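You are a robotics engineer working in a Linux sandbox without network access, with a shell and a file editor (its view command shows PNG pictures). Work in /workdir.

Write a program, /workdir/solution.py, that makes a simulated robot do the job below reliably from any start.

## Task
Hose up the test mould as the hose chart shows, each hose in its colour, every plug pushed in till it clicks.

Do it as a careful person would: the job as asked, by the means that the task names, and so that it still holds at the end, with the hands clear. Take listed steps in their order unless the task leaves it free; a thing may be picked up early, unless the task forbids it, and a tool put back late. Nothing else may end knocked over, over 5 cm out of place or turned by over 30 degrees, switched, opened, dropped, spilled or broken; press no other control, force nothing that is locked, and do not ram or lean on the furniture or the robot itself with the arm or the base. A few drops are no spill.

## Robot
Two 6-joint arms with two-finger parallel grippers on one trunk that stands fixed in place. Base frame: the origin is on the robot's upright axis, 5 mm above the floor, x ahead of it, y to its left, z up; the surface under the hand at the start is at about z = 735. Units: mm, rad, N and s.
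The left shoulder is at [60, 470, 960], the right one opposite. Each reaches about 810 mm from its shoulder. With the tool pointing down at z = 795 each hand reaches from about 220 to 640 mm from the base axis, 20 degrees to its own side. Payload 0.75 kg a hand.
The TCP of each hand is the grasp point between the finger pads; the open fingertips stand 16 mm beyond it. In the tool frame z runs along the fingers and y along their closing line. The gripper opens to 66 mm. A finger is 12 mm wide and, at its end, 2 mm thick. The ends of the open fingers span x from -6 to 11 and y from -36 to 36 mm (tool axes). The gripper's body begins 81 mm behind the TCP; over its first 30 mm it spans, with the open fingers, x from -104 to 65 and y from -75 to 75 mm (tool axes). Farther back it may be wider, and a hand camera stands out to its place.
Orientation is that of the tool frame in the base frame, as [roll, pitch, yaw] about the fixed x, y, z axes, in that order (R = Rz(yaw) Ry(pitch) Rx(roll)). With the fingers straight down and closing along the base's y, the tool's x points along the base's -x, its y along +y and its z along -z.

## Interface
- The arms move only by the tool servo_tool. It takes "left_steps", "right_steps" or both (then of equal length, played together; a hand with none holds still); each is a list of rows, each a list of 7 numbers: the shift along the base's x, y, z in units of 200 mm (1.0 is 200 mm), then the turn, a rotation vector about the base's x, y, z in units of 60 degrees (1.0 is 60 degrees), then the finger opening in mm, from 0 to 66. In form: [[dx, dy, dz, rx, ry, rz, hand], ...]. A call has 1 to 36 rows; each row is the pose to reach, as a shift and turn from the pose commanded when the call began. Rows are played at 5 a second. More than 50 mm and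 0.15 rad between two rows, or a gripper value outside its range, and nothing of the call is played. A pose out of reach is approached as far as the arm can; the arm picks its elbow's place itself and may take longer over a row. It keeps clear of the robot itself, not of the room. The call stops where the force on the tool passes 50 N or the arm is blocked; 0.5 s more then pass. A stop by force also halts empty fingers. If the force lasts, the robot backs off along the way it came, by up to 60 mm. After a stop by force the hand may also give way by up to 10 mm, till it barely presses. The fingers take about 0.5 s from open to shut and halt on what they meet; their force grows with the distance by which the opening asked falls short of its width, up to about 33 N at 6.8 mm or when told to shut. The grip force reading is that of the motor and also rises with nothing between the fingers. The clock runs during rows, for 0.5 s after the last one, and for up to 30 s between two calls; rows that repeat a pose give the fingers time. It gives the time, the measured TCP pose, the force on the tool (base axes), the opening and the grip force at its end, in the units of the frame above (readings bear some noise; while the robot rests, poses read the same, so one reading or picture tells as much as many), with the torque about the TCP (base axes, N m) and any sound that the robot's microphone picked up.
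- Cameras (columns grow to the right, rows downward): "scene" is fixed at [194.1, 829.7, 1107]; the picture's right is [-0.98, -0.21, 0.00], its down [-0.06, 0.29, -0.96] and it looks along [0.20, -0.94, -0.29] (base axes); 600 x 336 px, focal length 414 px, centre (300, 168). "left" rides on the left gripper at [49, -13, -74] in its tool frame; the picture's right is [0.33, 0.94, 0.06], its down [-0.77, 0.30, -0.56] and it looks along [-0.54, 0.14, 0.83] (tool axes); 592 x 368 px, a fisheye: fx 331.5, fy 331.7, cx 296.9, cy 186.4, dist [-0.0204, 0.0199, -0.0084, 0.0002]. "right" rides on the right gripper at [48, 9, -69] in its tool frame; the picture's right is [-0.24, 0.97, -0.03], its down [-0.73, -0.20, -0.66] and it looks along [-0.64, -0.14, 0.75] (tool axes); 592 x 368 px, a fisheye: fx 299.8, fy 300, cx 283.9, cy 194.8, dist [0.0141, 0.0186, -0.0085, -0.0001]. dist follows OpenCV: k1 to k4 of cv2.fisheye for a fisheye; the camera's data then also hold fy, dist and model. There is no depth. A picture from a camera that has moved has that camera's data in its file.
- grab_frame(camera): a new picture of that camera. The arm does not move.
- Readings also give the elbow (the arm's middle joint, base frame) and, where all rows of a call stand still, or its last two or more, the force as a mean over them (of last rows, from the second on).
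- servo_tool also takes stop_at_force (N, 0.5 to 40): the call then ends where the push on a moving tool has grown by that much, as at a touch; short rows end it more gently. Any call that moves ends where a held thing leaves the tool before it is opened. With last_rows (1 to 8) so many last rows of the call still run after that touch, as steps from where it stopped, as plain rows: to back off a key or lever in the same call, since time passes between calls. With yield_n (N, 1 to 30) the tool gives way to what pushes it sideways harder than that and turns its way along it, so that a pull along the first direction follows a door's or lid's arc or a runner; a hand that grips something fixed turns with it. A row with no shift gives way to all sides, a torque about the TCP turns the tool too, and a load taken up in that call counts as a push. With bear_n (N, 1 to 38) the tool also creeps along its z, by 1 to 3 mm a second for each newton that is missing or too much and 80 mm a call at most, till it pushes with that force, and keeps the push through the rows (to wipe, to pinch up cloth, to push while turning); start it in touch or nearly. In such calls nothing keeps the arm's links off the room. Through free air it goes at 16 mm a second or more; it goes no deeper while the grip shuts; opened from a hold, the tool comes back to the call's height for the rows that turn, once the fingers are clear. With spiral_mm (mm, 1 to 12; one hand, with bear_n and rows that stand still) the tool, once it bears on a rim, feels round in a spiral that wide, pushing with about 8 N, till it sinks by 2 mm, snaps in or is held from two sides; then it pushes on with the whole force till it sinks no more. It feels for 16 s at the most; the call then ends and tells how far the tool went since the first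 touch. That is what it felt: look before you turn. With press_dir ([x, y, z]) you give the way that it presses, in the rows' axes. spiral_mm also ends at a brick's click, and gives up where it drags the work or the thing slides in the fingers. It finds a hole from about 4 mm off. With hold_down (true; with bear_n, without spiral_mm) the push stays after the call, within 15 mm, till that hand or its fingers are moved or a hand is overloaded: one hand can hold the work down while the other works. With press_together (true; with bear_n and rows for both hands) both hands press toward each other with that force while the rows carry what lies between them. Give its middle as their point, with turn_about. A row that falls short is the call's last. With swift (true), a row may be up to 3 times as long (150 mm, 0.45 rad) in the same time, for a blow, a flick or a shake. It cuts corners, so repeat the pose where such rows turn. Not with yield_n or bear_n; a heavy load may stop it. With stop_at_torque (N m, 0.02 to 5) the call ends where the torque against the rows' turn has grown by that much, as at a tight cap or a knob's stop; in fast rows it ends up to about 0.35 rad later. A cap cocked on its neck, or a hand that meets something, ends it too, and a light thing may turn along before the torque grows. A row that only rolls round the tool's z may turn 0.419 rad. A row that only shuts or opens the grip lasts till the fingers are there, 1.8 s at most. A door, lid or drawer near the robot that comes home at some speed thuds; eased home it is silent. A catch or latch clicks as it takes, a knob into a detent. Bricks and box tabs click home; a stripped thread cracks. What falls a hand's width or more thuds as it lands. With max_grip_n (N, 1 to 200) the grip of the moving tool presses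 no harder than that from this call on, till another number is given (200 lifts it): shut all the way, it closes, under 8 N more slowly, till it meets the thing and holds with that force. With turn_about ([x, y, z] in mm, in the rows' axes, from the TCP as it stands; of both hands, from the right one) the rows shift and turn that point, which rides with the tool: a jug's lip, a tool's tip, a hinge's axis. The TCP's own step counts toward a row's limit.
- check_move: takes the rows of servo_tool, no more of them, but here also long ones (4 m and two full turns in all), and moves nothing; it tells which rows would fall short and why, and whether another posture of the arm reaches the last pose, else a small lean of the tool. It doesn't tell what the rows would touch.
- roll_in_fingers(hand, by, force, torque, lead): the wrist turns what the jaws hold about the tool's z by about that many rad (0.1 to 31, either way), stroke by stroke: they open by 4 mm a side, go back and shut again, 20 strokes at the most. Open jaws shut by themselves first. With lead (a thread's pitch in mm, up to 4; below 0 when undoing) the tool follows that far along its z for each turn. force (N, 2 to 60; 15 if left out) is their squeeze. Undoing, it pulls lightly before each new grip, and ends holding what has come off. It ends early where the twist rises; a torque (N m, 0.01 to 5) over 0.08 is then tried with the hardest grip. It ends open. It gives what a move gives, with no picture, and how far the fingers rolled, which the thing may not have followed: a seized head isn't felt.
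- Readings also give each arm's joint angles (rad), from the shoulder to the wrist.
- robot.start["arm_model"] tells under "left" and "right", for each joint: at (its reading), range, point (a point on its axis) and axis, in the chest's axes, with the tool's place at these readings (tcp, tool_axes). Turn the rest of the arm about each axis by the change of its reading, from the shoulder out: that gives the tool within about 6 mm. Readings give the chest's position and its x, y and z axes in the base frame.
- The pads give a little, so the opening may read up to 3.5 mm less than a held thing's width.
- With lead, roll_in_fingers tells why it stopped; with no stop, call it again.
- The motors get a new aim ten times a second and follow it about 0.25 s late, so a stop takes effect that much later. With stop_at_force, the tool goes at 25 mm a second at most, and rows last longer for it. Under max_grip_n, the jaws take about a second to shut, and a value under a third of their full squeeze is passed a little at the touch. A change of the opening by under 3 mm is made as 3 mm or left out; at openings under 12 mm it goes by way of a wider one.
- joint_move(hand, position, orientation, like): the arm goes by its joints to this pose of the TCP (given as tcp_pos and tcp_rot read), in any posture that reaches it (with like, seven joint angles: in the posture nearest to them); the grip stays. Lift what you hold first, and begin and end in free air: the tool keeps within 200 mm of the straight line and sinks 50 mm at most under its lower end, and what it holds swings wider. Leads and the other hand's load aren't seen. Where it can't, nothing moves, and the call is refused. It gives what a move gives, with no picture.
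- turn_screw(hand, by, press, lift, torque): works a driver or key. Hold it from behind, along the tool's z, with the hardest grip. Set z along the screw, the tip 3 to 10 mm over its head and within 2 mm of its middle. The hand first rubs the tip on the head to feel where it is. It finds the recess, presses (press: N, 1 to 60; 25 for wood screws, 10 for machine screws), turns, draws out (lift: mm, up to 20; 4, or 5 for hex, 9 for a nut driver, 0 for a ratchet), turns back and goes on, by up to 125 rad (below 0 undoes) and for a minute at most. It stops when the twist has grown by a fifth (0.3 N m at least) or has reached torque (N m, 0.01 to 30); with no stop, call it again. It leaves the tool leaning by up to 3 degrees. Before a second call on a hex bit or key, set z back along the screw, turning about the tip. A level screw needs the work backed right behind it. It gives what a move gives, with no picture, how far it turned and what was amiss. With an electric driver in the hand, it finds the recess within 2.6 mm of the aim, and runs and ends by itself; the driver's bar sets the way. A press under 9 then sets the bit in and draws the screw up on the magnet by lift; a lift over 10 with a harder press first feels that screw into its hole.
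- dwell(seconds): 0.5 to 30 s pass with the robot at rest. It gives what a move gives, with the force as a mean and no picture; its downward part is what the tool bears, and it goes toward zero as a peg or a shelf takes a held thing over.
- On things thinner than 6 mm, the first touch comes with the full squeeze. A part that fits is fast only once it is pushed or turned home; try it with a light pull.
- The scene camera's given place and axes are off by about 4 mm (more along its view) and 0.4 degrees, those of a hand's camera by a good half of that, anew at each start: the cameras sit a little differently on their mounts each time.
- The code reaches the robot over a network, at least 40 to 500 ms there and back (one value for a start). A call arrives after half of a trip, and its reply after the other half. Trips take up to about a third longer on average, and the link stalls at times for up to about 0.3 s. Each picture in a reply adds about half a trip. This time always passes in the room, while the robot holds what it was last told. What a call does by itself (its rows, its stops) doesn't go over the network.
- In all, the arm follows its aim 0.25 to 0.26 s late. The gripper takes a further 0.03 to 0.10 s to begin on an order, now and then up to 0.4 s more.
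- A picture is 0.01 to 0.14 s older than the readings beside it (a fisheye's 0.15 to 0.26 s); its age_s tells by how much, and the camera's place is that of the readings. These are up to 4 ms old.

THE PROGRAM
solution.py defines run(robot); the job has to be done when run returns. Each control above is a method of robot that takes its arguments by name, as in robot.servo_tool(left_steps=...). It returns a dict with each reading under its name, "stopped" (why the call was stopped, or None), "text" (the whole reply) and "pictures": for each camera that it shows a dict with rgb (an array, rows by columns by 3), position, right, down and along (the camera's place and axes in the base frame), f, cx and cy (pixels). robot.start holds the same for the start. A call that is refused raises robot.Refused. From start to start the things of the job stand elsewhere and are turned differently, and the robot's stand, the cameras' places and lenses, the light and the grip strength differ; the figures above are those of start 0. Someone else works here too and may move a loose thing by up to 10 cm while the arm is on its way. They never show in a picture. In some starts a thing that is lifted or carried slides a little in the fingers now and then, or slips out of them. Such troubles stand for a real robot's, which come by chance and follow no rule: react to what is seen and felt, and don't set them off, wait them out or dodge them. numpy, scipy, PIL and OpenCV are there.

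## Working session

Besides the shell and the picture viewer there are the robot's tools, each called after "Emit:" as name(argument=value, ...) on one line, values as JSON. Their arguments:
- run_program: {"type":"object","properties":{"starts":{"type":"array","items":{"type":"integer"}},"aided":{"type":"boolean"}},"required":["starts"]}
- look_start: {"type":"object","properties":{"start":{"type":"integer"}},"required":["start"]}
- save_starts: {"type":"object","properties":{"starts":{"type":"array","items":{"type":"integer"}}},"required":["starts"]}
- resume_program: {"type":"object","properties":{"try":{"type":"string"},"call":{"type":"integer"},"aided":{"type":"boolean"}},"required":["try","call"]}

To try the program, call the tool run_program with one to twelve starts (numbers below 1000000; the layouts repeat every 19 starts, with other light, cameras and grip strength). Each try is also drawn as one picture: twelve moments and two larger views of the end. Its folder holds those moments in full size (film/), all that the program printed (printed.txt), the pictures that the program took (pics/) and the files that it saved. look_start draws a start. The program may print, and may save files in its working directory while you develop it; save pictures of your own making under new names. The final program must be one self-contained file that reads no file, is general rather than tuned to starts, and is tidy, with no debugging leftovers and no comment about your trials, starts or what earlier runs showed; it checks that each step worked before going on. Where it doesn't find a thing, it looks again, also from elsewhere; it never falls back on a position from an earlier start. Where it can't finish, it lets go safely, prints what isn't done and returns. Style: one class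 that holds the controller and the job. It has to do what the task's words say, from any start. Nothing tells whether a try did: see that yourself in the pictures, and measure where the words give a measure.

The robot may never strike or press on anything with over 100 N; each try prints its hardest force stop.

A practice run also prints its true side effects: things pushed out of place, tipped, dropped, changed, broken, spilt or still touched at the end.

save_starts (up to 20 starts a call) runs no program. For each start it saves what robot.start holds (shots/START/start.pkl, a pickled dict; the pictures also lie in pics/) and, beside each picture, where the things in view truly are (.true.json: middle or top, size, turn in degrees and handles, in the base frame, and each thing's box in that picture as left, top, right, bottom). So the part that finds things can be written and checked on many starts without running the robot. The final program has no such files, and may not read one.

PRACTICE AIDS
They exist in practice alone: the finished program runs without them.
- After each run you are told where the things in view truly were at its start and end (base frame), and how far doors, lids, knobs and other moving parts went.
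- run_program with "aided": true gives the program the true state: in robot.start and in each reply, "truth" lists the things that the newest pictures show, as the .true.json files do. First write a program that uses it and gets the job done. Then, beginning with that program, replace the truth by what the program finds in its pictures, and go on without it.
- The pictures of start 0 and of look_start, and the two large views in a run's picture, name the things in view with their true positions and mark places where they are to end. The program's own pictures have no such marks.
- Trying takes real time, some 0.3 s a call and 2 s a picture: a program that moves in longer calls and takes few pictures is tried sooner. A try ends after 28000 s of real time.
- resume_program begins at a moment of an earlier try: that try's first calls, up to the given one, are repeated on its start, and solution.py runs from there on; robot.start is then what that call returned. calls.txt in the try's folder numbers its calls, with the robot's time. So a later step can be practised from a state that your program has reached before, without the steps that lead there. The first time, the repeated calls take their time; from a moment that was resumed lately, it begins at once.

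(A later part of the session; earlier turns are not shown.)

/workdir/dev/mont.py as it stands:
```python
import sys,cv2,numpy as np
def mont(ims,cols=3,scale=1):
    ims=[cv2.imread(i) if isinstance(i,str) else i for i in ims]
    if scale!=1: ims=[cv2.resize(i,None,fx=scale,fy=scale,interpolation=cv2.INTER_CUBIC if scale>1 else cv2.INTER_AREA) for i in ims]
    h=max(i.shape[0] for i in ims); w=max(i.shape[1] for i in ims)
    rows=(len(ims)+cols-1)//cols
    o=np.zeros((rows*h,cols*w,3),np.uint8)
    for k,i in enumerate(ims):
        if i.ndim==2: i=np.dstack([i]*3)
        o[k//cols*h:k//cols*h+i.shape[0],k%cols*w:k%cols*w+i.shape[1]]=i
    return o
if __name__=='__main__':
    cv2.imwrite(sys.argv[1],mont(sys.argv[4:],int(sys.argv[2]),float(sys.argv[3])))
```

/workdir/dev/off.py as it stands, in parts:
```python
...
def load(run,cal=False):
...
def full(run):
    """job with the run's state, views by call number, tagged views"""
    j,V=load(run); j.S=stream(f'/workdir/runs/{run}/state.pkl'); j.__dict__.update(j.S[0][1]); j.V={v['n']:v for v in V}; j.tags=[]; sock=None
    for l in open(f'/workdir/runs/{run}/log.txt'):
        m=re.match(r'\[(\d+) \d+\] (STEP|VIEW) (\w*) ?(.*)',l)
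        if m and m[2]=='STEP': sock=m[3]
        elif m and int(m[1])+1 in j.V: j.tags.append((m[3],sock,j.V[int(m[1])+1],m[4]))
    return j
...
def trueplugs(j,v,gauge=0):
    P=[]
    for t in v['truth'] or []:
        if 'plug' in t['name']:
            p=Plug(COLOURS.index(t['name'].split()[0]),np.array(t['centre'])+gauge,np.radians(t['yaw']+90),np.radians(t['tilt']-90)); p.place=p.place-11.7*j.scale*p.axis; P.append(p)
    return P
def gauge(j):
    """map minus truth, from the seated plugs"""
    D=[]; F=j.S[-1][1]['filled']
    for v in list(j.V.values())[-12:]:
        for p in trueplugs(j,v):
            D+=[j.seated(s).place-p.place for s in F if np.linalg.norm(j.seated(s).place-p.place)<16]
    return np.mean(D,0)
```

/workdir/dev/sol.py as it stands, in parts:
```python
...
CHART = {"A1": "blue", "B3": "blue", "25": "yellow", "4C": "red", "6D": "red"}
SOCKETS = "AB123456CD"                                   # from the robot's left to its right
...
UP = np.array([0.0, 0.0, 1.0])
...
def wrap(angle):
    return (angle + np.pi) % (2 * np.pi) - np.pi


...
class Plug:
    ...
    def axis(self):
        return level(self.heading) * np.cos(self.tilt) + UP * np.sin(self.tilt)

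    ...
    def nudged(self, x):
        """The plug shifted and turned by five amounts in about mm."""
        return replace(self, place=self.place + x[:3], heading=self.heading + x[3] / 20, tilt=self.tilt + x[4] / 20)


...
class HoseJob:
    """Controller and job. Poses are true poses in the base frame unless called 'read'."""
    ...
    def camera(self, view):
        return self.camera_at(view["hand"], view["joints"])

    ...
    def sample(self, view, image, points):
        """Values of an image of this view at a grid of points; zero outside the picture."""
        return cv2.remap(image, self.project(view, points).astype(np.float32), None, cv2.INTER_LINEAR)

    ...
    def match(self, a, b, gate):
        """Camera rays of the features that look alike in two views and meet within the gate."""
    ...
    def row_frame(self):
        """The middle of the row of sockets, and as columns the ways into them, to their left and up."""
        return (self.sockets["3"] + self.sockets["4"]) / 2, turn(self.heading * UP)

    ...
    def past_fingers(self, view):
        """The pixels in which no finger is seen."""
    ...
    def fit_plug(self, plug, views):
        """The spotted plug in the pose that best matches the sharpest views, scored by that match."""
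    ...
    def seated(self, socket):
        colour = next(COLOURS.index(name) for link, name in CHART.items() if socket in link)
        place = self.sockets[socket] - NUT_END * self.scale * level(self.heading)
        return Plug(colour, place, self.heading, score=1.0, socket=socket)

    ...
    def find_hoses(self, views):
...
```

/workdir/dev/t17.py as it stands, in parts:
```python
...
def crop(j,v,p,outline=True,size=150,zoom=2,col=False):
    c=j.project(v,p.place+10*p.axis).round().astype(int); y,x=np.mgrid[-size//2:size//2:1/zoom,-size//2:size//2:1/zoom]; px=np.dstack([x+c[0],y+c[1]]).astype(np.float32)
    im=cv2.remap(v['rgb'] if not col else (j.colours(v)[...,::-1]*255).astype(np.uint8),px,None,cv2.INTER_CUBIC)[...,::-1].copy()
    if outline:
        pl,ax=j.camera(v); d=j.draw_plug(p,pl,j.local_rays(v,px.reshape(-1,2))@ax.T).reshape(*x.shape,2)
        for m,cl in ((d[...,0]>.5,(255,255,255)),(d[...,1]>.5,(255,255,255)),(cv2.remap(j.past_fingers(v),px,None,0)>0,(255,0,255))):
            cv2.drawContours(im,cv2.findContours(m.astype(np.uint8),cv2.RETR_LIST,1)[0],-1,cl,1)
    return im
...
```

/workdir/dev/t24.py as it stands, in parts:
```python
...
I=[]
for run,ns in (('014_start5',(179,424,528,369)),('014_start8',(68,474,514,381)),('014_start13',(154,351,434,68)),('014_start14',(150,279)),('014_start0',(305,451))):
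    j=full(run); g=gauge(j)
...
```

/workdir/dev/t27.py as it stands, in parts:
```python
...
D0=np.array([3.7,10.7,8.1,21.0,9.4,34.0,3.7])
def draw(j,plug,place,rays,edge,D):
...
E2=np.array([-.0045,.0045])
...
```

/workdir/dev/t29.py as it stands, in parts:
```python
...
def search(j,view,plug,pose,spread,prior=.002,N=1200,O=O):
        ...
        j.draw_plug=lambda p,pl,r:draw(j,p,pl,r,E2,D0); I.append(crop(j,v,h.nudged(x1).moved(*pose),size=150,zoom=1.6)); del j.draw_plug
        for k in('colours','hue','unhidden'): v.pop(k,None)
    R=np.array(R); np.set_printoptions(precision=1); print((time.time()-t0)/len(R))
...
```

View /workdir/w/a.png

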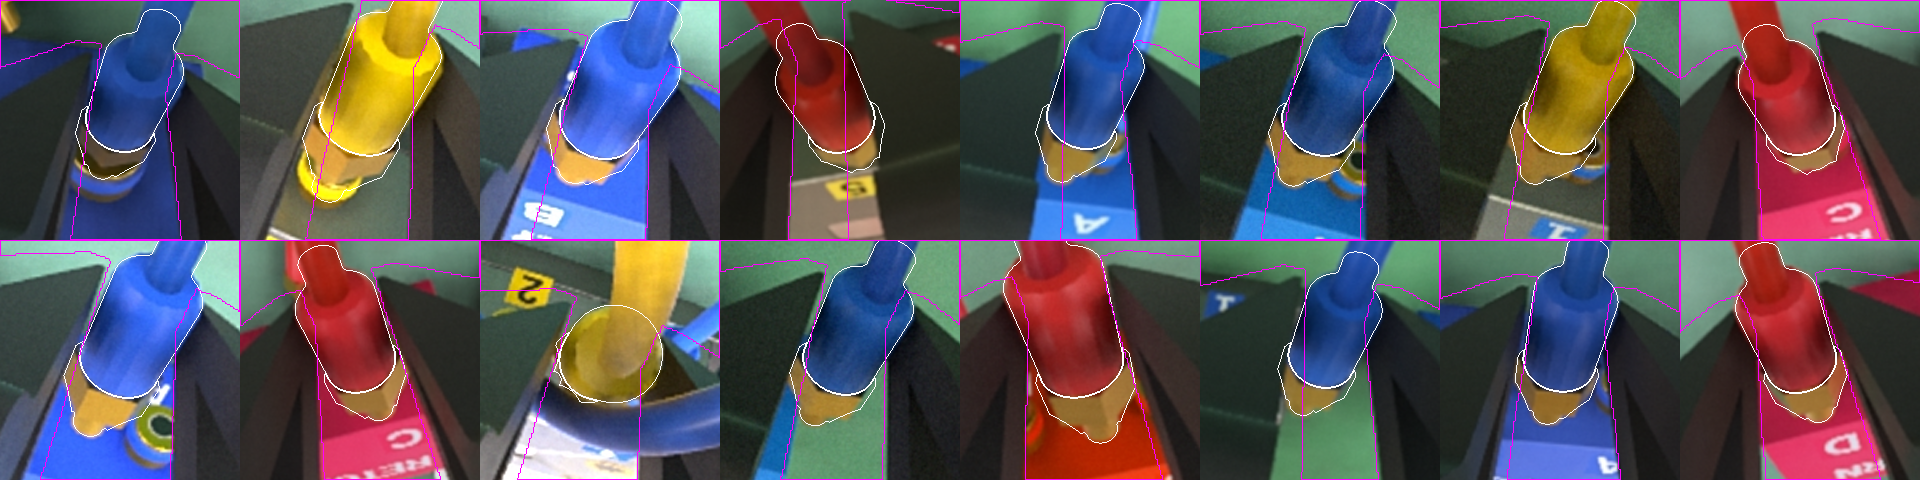

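```bash
cd /workdir; python3 dev/t29.py bore 1; cp w/a.png w/b.png; cat > dev/t30.py <<'EOF'
from t29 import *
R=[];I=[]; rng=np.random.default_rng(1)
for s in [s for s in S if s['tag']=='hover']:
    j.__dict__.update(s['st']); v=s['v']; t=s['true']; p=replace(t,tilt=0,place=np.r_[t.place[:2],j.table+9],score=1.).nudged(rng.normal(size=5)*[2.5,2.5,0,1.5,0])
    x,m=search(j,v,p,(np.zeros(3),np.eye(3)),np.array([4,4,5,2.5,2.5])); q=p.nudged(x); q1=j.fit_plug(p,[v])
    x,m2=search(j,v,q1,(np.zeros(3),np.eye(3)),np.array([2.5,2,4,1.5,2.5])); q2=q1.nudged(x)
    e=lambda q:np.r_[(q.place-t.place)@np.array([t.axis,np.cross(UP,t.axis),UP]).T,np.degrees([wrap(q.heading-t.heading),q.tilt-t.tilt])]
    m0=search(j,v,p.nudged(np.array([-45*p.axis[0],-45*p.axis[1],0,0,0])),(np.zeros(3),np.eye(3)),np.array([4,4,5,2.5,2.5]))[1]
    R.append(np.r_[e(q),e(q1),e(q2),m,m2,m0]); j.draw_plug=lambda p,pl,r:draw(j,p,pl,r,E2,D0); I.append(crop(j,v,q,size=150,zoom=1.6)); del j.draw_plug
    for k in('colours','hue','unhidden'): v.pop(k,None)
R=np.array(R); print(np.percentile(R[:,15:],[0,5,50,95,100],0).T); np.set_printoptions(precision=1); r=R[:,:15]; print(np.median(r,0),1.48*np.median(abs(r-np.median(r,0)),0),np.percentile(abs(r),90,0),abs(r).max(0),sep='\n')
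o=np.r_[np.argsort(-abs(R[:,2])-abs(R[:,4])/2)[:8],np.argsort(R[:,15])[:8]]; print(R[o][:,[2,4]].T,R[o,15]*100); cv2.imwrite('w/a.png',np.vstack([cv2.imread('w/b.png'),mont([I[k] for k in o],8)]))
EOF
python3 dev/t30.py
```

```text
0.30866225560506183
0 46 med [ 2.1  0.2 -1.   0.3  0.7  2.1  0.2 -0.9  0.4  0.2] sd [0.8 1.  0.8 0.6 0.7 1.2 0.9 1.  0.6 0.7] 
   90 [3.7 1.4 2.6 1.4 1.6 3.9 1.3 2.4 1.3 1.2]
1 24 med [ 1.4 -0.5 -0.6  0.5 -0.3  1.2 -0.5 -0.7  0.6 -0.1] sd [1.8 1.  1.  1.2 1.1 1.6 0.9 0.9 1.3 1. ] 
   90 [3.2 1.4 1.8 2.7 2.8 3.2 1.3 2.  2.2 2.5]
2 56 med [ 0.3 -0.2 -0.4  0.7 -0.3 -0.1 -0.1 -0.2  0.5  0.4] sd [1.2 0.7 1.1 0.5 0.9 1.4 0.6 1.1 0.5 0.6] 
   90 [2.  1.3 1.6 1.6 1.3 2.4 1.1 1.5 1.7 1.4]
[0.4  0.46 0.48 0.52]
[[ 3.45 -3.15 -2.88 -2.81  2.79 -2.68 -2.63 -2.57 -2.43 -2.35 -2.15 -2.14 -2.05 -2.02 -1.9  -1.83]
 [-9.92  0.86  1.22  0.89 -2.77  2.09  1.22  0.59  1.42  0.55 -0.45  2.59  0.4   0.19  0.31  1.61]
 [ 0.31  0.52  0.47  0.5   0.32  0.48  0.46  0.56  0.44  0.57  0.44  0.5   0.61  0.41  0.59  0.48]]
[[0.26 0.31 0.37 0.51 0.57]
 [0.27 0.32 0.37 0.52 0.58]
 [0.03 0.05 0.14 0.22 0.25]]
[-0.4  0.2  0.7 -0.3 -1.4 -0.2 -0.  -0.2 -0.1 -0.3 -0.4  0.1  0.7 -0.3 -1.5]
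[1.8 1.  1.3 0.5 1.1 2.3 0.9 2.5 0.8 1.6 1.7 1.  1.5 0.5 1.4]
[2.3 1.6 2.5 1.  2.9 4.1 1.6 5.5 2.2 5.8 2.3 1.7 2.5 1.1 3.2]
[ 5.8  3.   3.4  6.5  3.9  9.7  3.1  9.9  7.  15.9  6.9  3.1  7.8  6.6  5.2]
[[ 3.4  3.4  2.7  2.5  2.6  2.9  2.1 -3.3 -1.6 -0.1  2.4  0.2  1.4 -0.8 -1.3  1. ]
 [-3.1 -2.9 -3.  -3.3 -3.  -2.1 -3.9 -0.7 -0.4 -3.6 -2.  -1.  -1.3 -0.5 -0.6 -0.1]] [36.  49.6 39.5 50.1 47.5 35.7 41.4 38.1 26.4 28.8 29.8 30.5 30.8 31.1 31.6 31.7]
```

View /workdir/w/a.png

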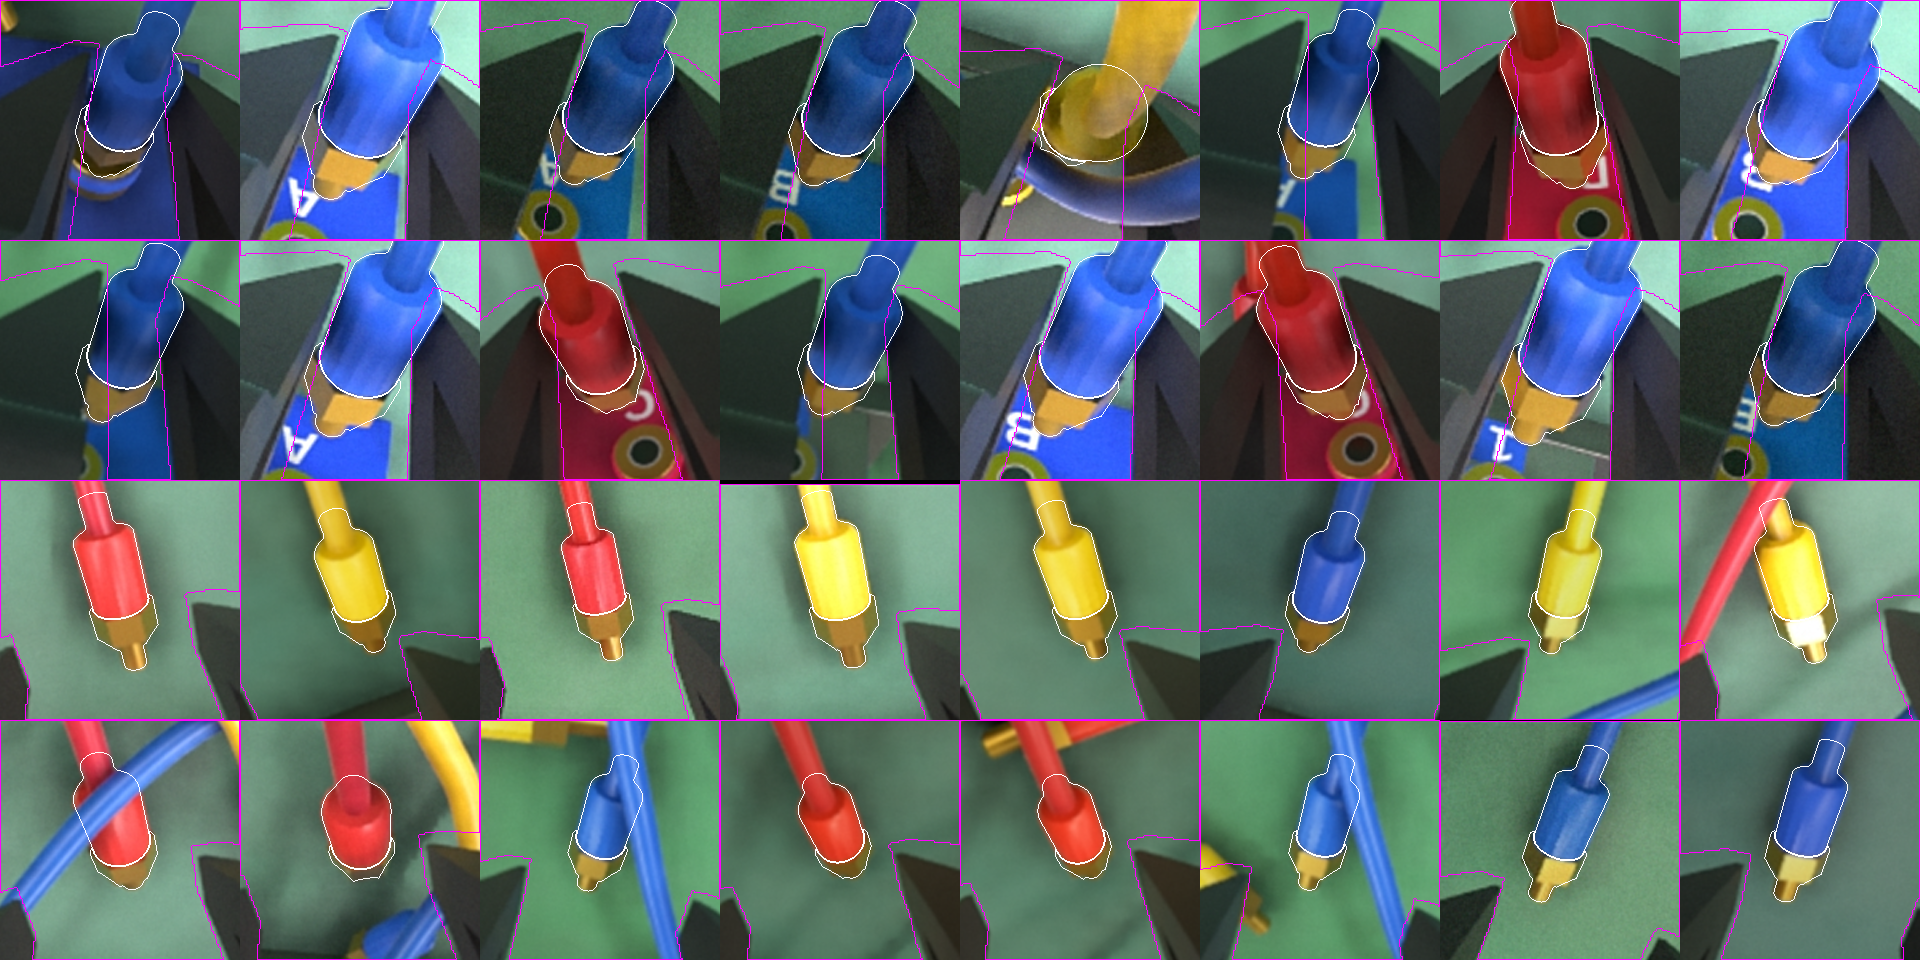

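```bash
cd /workdir && cat dev/t13.py | head -20; cat > dev/sv.py <<'EOF'
"""survey samples: collect (python3 sv.py RUN...) -> w/sv/RUN_n.pkl ; load with get(name)"""
from off import *
KEYS=('chain','mount','seat','errors','free','ground','sockets','heading','filled','table','scale','failures')
def get(name):
    d=pickle.load(open(f'/workdir/w/sv/{name}.pkl','rb')); j=HoseJob.__new__(HoseJob); j.note=lambda *a:None; j.__dict__.update(d['st']); j.P=d['P']; j.pairs=d['pairs']; return j,d['V']
def truth(j,V,g):
    P=[];pairs=[]
    for v in V:
        T=[t for t in v['truth'] or [] if 'hose' in t['name'] and 'chart' not in t['name']]; Q=iter(trueplugs(j,v,g)); cur=None
        for t in T:
            if 'plug' not in t['name']: cur=[]; continue
            p=next(Q); k=next((k for k,q in enumerate(P) if np.linalg.norm(p.place-q.place)<6),None)
            if k is None: P.append(p); k=len(P)-1
            if cur is not None:
                cur.append(k)
                if len(cur)==2 and cur not in pairs: pairs.append(list(cur))
    for p in P: p.socket=next((s for s in SOCKETS if np.linalg.norm(j.seated(s).place-p.place)<14),'')
    return P,pairs
def top(j,V,lo,hi,z=9,res=1.):
    x,y=np.mgrid[hi[0]:lo[0]:-res,hi[1]:lo[1]:-res]; G=np.dstack([x,y,np.full_like(x,j.table+z)]); tot=0;W=1e-6
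    for v in V:
        s=j.camera(v)[0]-G; w=((300*s[...,2]/(s**2).sum(-1))**12*j.sample(v,j.past_fingers(v),G))[...,None]; tot=tot+w*j.sample(v,v['rgb'],G); W=W+w
    return (tot/W).astype(np.uint8)[...,::-1].copy(),lambda p:(int((hi[1]-p[1])/res),int((hi[0]-p[0])/res))
if __name__=='__main__':
    os.makedirs('w/sv',exist_ok=True)
    for run in sys.argv[1:]:
        if run.isdigit():
            j,V=load(int(run),2); W=V[:3]+V[13:16]; P,pairs=truth(j,V,0)
            pickle.dump(dict(st={k:j.__dict__[k] for k in KEYS},V=W,P=P,pairs=pairs),open(f'w/sv/000_start{run}_0.pkl','wb')); continue
        j=full(run); g=gauge(j); tagged={v['n'] for _,_,v,_ in j.tags}
        for n,st in j.S:
            j.__dict__.update(st); W=list(itertools.takewhile(lambda v:v['n'] not in tagged,[j.V[m] for m in sorted(j.V) if m>n]))[:6]; P,pairs=truth(j,W,g)
            if len(W)==6: pickle.dump(dict(st={k:st[k] for k in KEYS},V=W,P=P,pairs=pairs),open(f'w/sv/{run}_{n}.pkl','wb'))
EOF
python3 dev/sv.py 014_start{0,5,8,13,14} 008_start{0,5,16} $(seq 0 18); ls w/sv | wc -l; df -h . | tail -1; ls w/sv | grep 014 | tr '\n' ' ' | sed 's/.pkl//g; s/014_start//g'
```

```text
from off import *
def ortho(j,V,z=None):
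    x,y=np.mgrid[700:80:-2.,640:-640:-2.]; z=j.table+6 if z is None else z; G=np.dstack([x,y,z+0*x]); A=0; W=0
    for v in V:
        p=j.camera(v)[0]; d=np.linalg.norm(G-p,axis=2); w=((j.sample(v,j.free[v['hand']],G)>0)*((p[2]-z)/d**2*300)**8)[...,None]; A=A+w*j.sample(v,v['rgb'],G); W=W+w
    return (A/(W+1e-15)).astype(np.uint8)[...,::-1].copy()
def pix(p): return np.stack([(640-p[...,1])/2,(700-p[...,0])/2],-1).round().astype(np.int32)
if __name__=='__main__':
  for s in map(int,sys.argv[1:]):
    j,V=load(s,2); F=pickle.load(open(f'w/plugs_{s}.pkl','rb')); t=time.time(); W=V[:3]+V[13:16]; j.map_hoses(W); t1=time.time(); im=ortho(j,W); txt=''
    for p in F:
        r=j.trace(p,[q for q in F if q is not p and q.colour==p.colour]); r=sorted(r.values(),key=lambda a:a[0])
        cv2.polylines(im,[pix(r[0][1])],False,(255,255,255)); txt+=' %.1f/%d'%(r[0][0],5*len(r[0][1]))+('(%.1f/%d)'%(r[1][0],5*len(r[1][1])) if len(r)>1 and r[1][0]<r[0][0]+6 else '')
    print(s,'%.1f %.1f'%(t1-t,time.time()-t1),'%.2f'%j.scale,txt); cv2.imwrite(f'w/o{s}.png',im)
130
/dev/vda        252G  5.9G   76G   8% /
0_136 0_175 0_213 0_252 0_293 0_335 0_358 0_399 0_439 0_516 0_539 0_56 0_97 13_100 13_142 13_197 13_257 13_298 13_339 13_383 13_422 13_524 13_547 13_56 13_588 14_138 14_183 14_222 14_267 14_334 14_374 14_414 14_453 14_493 14_56 14_97 5_167 5_283 5_320 5_357 5_412 5_516 5_56 5_617 5_658 5_694 5_713 5_95 8_153 8_193 8_230 8_268 8_309 8_349 8_369 8_424 8_462 8_502 8_558 8_56 8_583 8_604 8_624 8_647 8_690 
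```

```bash
cd /workdir && cat > dev/t31.py <<'EOF'
"""draw surveys: t31.py name..."""
from sv import *
I=[]
for name in sys.argv[1:]:
    j,V=get(name); j.note=lambda *a:print('  ',*a) if a[0]=='pairs' and os.environ.get('V') else 0; H=j.find_hoses(V); m=j.row_frame()[0]; im,px=top(j,V,m[:2]-[370,520],m[:2]+[70,520],res=1.1)
    for h in H:
        for p in h.course: cv2.circle(im,px(p),1,(255,255,255) if p[2]<j.table+18 else (0,0,0),-1)
        for e in h.ends: cv2.circle(im,px(e.place),4,(255,255,255))
    for p in j.P:
        if not p.socket: cv2.circle(im,px(p.place),22,(255,0,255))
    cv2.putText(im,name,(5,430),0,.6,(255,255,255)); I.append(im)
cv2.imwrite('w/a.png',mont(I,2))
EOF
python3 dev/t31.py 014_start0_335 014_start0_539 014_start5_694 014_start5_713 014_start8_349 014_start8_690 014_start13_422 014_start13_588
```

```text
(no output)
```

View /workdir/w/a.png

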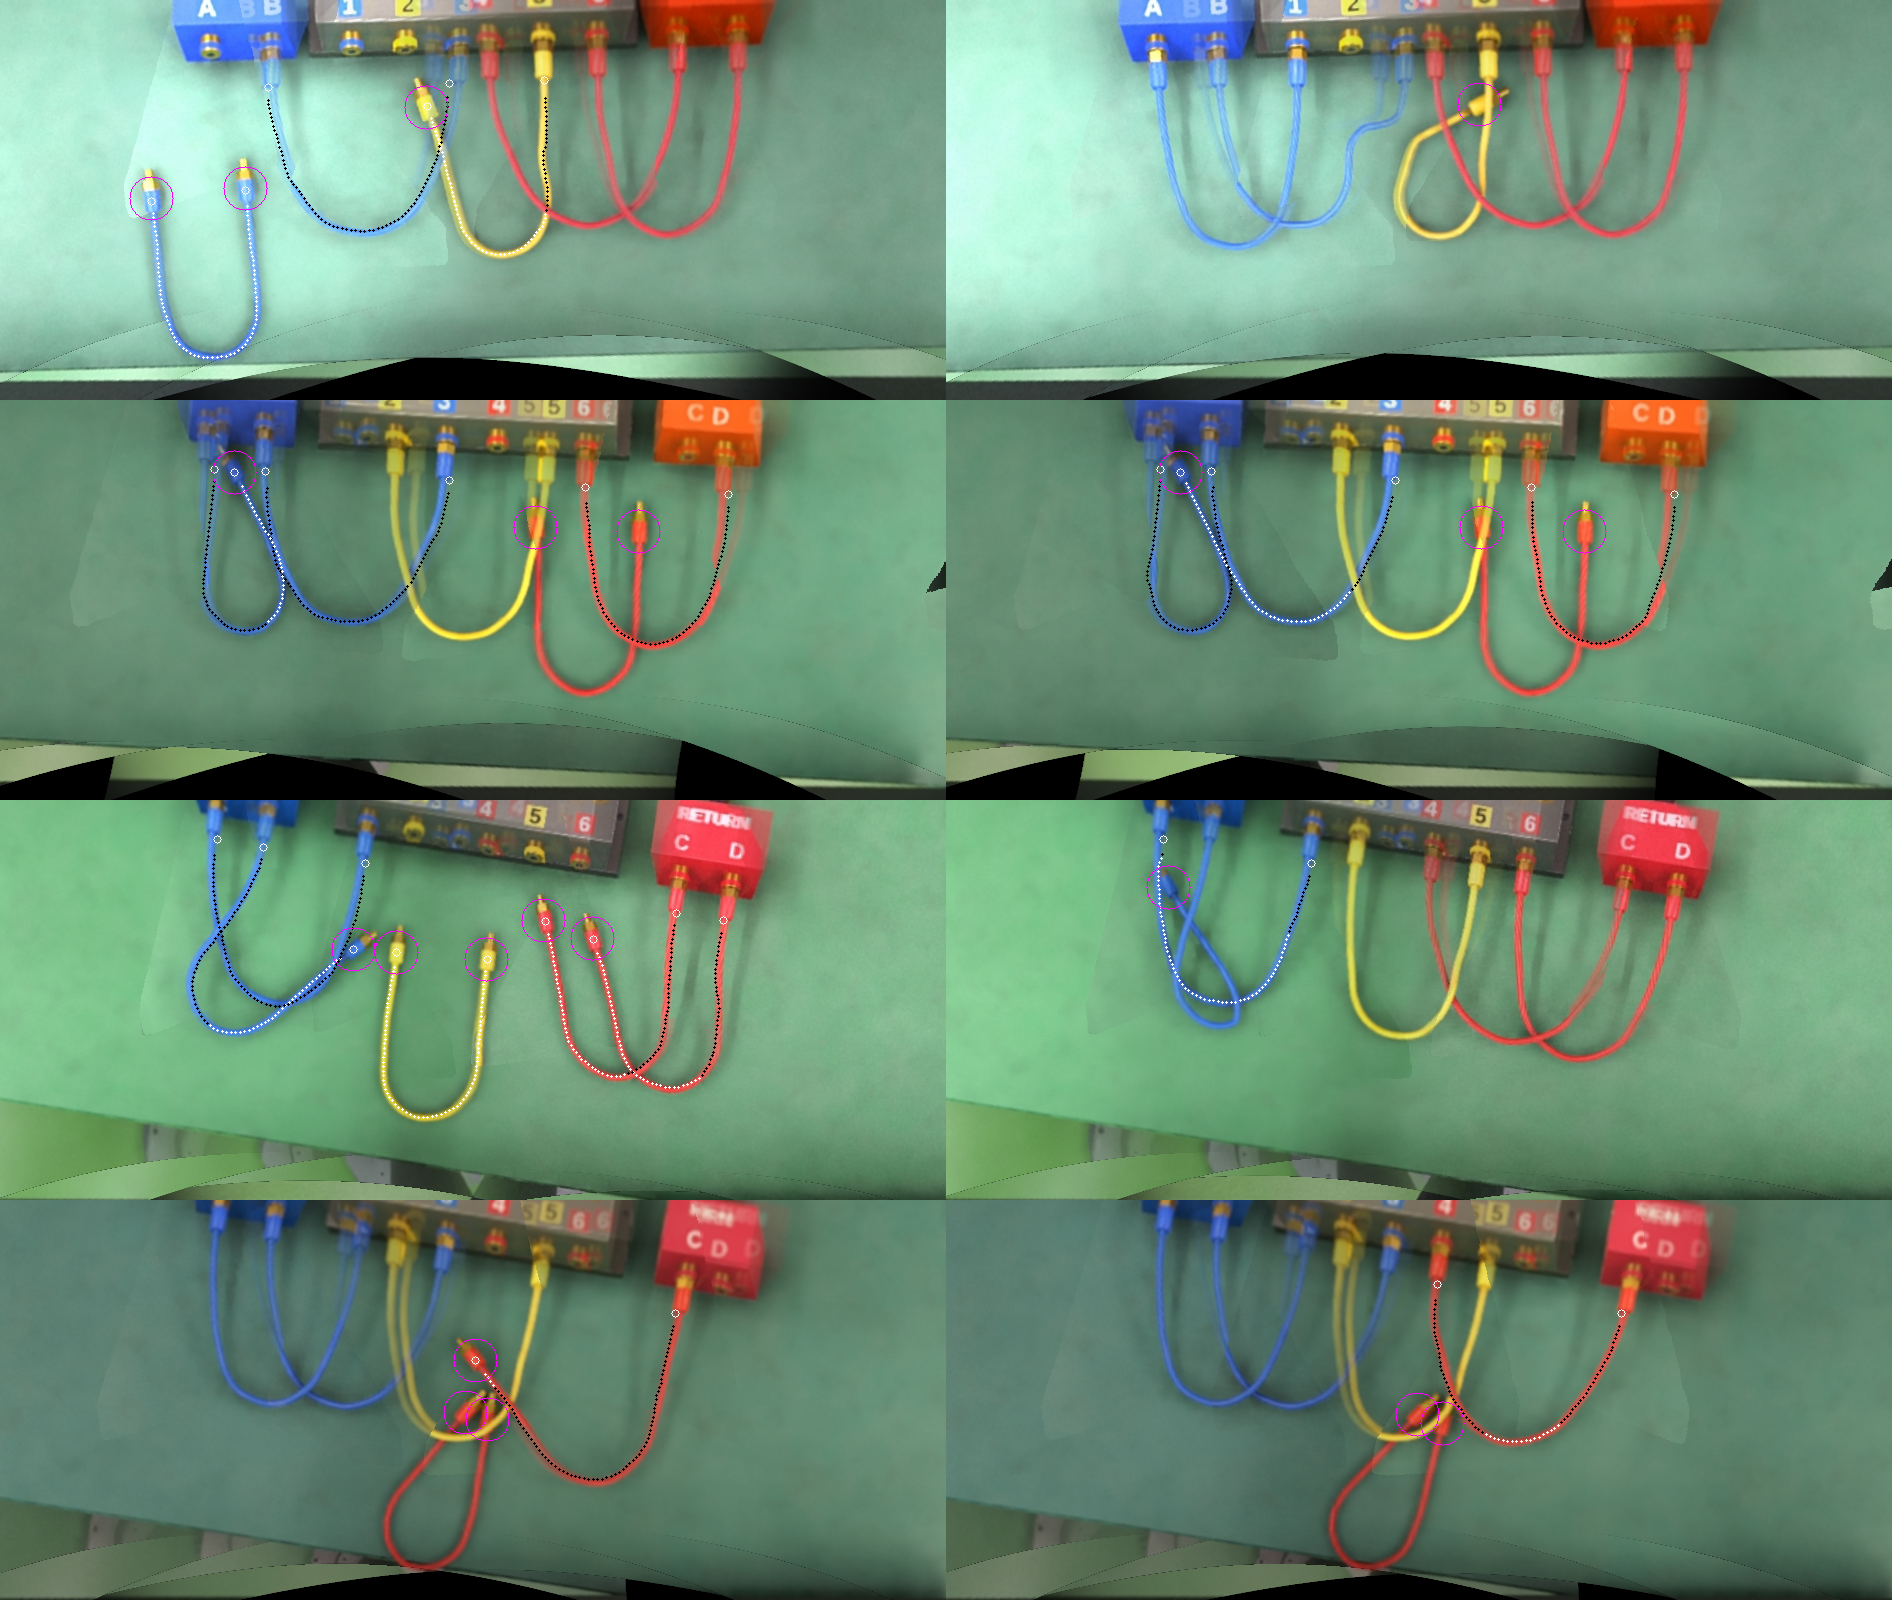

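```bash
cd /workdir && cat > dev/t32.py <<'EOF'
from sv import *
import re
for run in sorted({re.match(r'(\d+_start\d+)',f)[1] for f in os.listdir('w/sv') if not f.startswith('000')}):
    ns=sorted(int(f[:-4].split('_')[-1]) for f in os.listdir('w/sv') if f.startswith(run+'_')); J=[get(f'{run}_{n}')[0] for n in ns]
    for a,b in zip(J,J[1:]):
        for s in b.filled-a.filled:
            link=next(l for l in CHART if s in l); o=link.replace(s,'')
            if o in b.filled: continue
            pr=[p for p in b.pairs if s in (b.P[p[0]].socket,b.P[p[1]].socket)]
            if not pr: continue
            e=next(b.P[k] for k in pr[0] if b.P[k].socket!=s)
            mv=lambda p:min(np.linalg.norm(p.place-q.place) for q in b.P)
            c=[p for p in a.pairs if a.P[p[0]].colour==e.colour and not a.P[p[0]].socket and not a.P[p[1]].socket]
            if not c: continue
            p=max(c,key=lambda p:mv(a.P[p[0]])+mv(a.P[p[1]])); sg=1 if SOCKETS.index(o)<SOCKETS.index(s) else -1; F=a.row_frame()[1]
            f=lambda p:np.r_[((p.place-a.sockets[s])@F)[:2]*[1,sg],sg*np.degrees(wrap(p.heading-a.heading))].round().astype(int)
            q=sorted([f(a.P[k]) for k in p],key=lambda x:x[1]); print(s,'first',q[0],'other',q[1],'->',f(e),round(np.degrees(e.tilt)))
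EOF
python3 dev/t32.py | tr -s ' ' | paste - -
```

```text
6 first [-68 170 -16] other [-31 280 -19] -> [-61 146 17] -1	5 first [-110 6 1] other [-104 97 -2] -> [-52 128 20] 0
C first [-101 166 10] other [-112 241 0] -> [-68 185 29] -7	3 first [-54 65 -15] other [-58 204 20] -> [-83 133 42] 0
B first [-58 30 -7] other [-38 102 -19] -> [-47 126 14] 0	A first [ -48 -122 18] other [-62 -56 6] -> [-45 122 15] 0
2 first [-62 85 31] other [-124 180 38] -> [-117 179 44] 0	4 first [-44 48 11] other [-58 147 -8] -> [-41 121 -2] 0
6 first [-28 115 21] other [-42 215 12] -> [-19 124 1] 0	B first [-113 16 -10] other [-94 118 -7] -> [-81 124 22] 0
6 first [-115 120 -5] other [-113 225 -15] -> [-111 186 38] 0	C first [-76 -28 -23] other [-81 210 32] -> [-94 199 41] -2
5 first [-76 -19 1] other [-89 114 14] -> [-48 128 17] 0	6 first [-69 170 -16] other [-34 280 -19] -> [-71 160 23] 0
4 first [-221 93 -44] other [-160 147 -52] -> [-72 150 28] 0	B first [-55 -6 -20] other [-53 133 15] -> [-86 130 41] 0
1 first [-131 122 4] other [-140 226 6] -> [-99 168 41] 0	3 first [-75 104 12] other [-95 202 12] -> [-95 175 40] 0
2 first [-53 108 15] other [-103 245 31] -> [-98 188 34] -2	1 first [-24 201 3] other [-53 346 20] -> [-101 179 43] 0
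C first [-118 30 -30] other [-88 202 0] -> [-105 209 44] -18	5 first [-48 13 -3] other [-54 137 10] -> [-60 129 21] 0
3 first [-74 125 25] other [-87 172 3] -> [-90 157 36] 0	C first [-30 -15 27] other [-52 51 13] -> [-34 100 5] 0
6 first [-62 193 6] other [-59 242 -15] -> [-92 166 38] 0	1 first [-88 205 -22] other [-80 297 -12] -> [-141 156 56] 0
B first [-60 44 -16] other [-33 140 -16] -> [-70 112 17] 0	6 first [-114 120 -5] other [-113 225 -15] -> [-103 212 43] 0
2 first [-140 28 -29] other [-77 103 -36] -> [-50 111 7] 0	A first [ -45 -182 -33] other [ -4 -47 -16] -> [-23 22 -31] 0
C first [-86 -16 24] other [-135 82 28] -> [-61 141 24] 0	A first [-66 5 -1] other [-63 92 -6] -> [-46 122 11] 0
B first [-124 36 62] other [-142 56 37] -> [-114 116 43] -4	D first [ 40 -146 9] other [ 34 -62 4] -> [-61 139 26] 0
5 first [-46 14 17] other [-99 132 28] -> [-52 128 18] 0	
```

```bash
cd /workdir && ls src dev && wc -l src/*
```

```text
dev:
all.sh
build.py
devtail.py
e1.py
e2.py
e3.py
e4.py
e5.py
e6.py
ed.py
fake.py
fitmodel.py
fric.py
geo.py
lg.py
lg.sh
mont.py
off.py
plot.py
probe_base.py
sfm.py
sol.py
sv.py
t0.py
t1.py
t10.py
t11.py
t12.py
t13.py
t14.py
t15.py
t16.py
t17.py
t18.py
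t19.py
t2.py
t20.py
t21.py
t22.py
t23.py
t24.py
t25.py
t26.py
t27.py
t28.py
t29.py
t3.py
t30.py
t31.py
t32.py
t4.py
t5.py
t6.py
t7.py
t8.py
t9.py

src:
00_head.py
10_kin.py
20_motion.py
30_cam.py
40_calib.py
50_row.py
55_bench.py
60_plugs.py
65_hoses.py
70_plan.py
80_handle.py
90_job.py
  154 src/00_head.py
   86 src/10_kin.py
   87 src/20_motion.py
   67 src/30_cam.py
   89 src/40_calib.py
  107 src/50_row.py
   48 src/55_bench.py
   96 src/60_plugs.py
   76 src/65_hoses.py
  115 src/70_plan.py
  167 src/80_handle.py
   61 src/90_job.py
 1153 total
```

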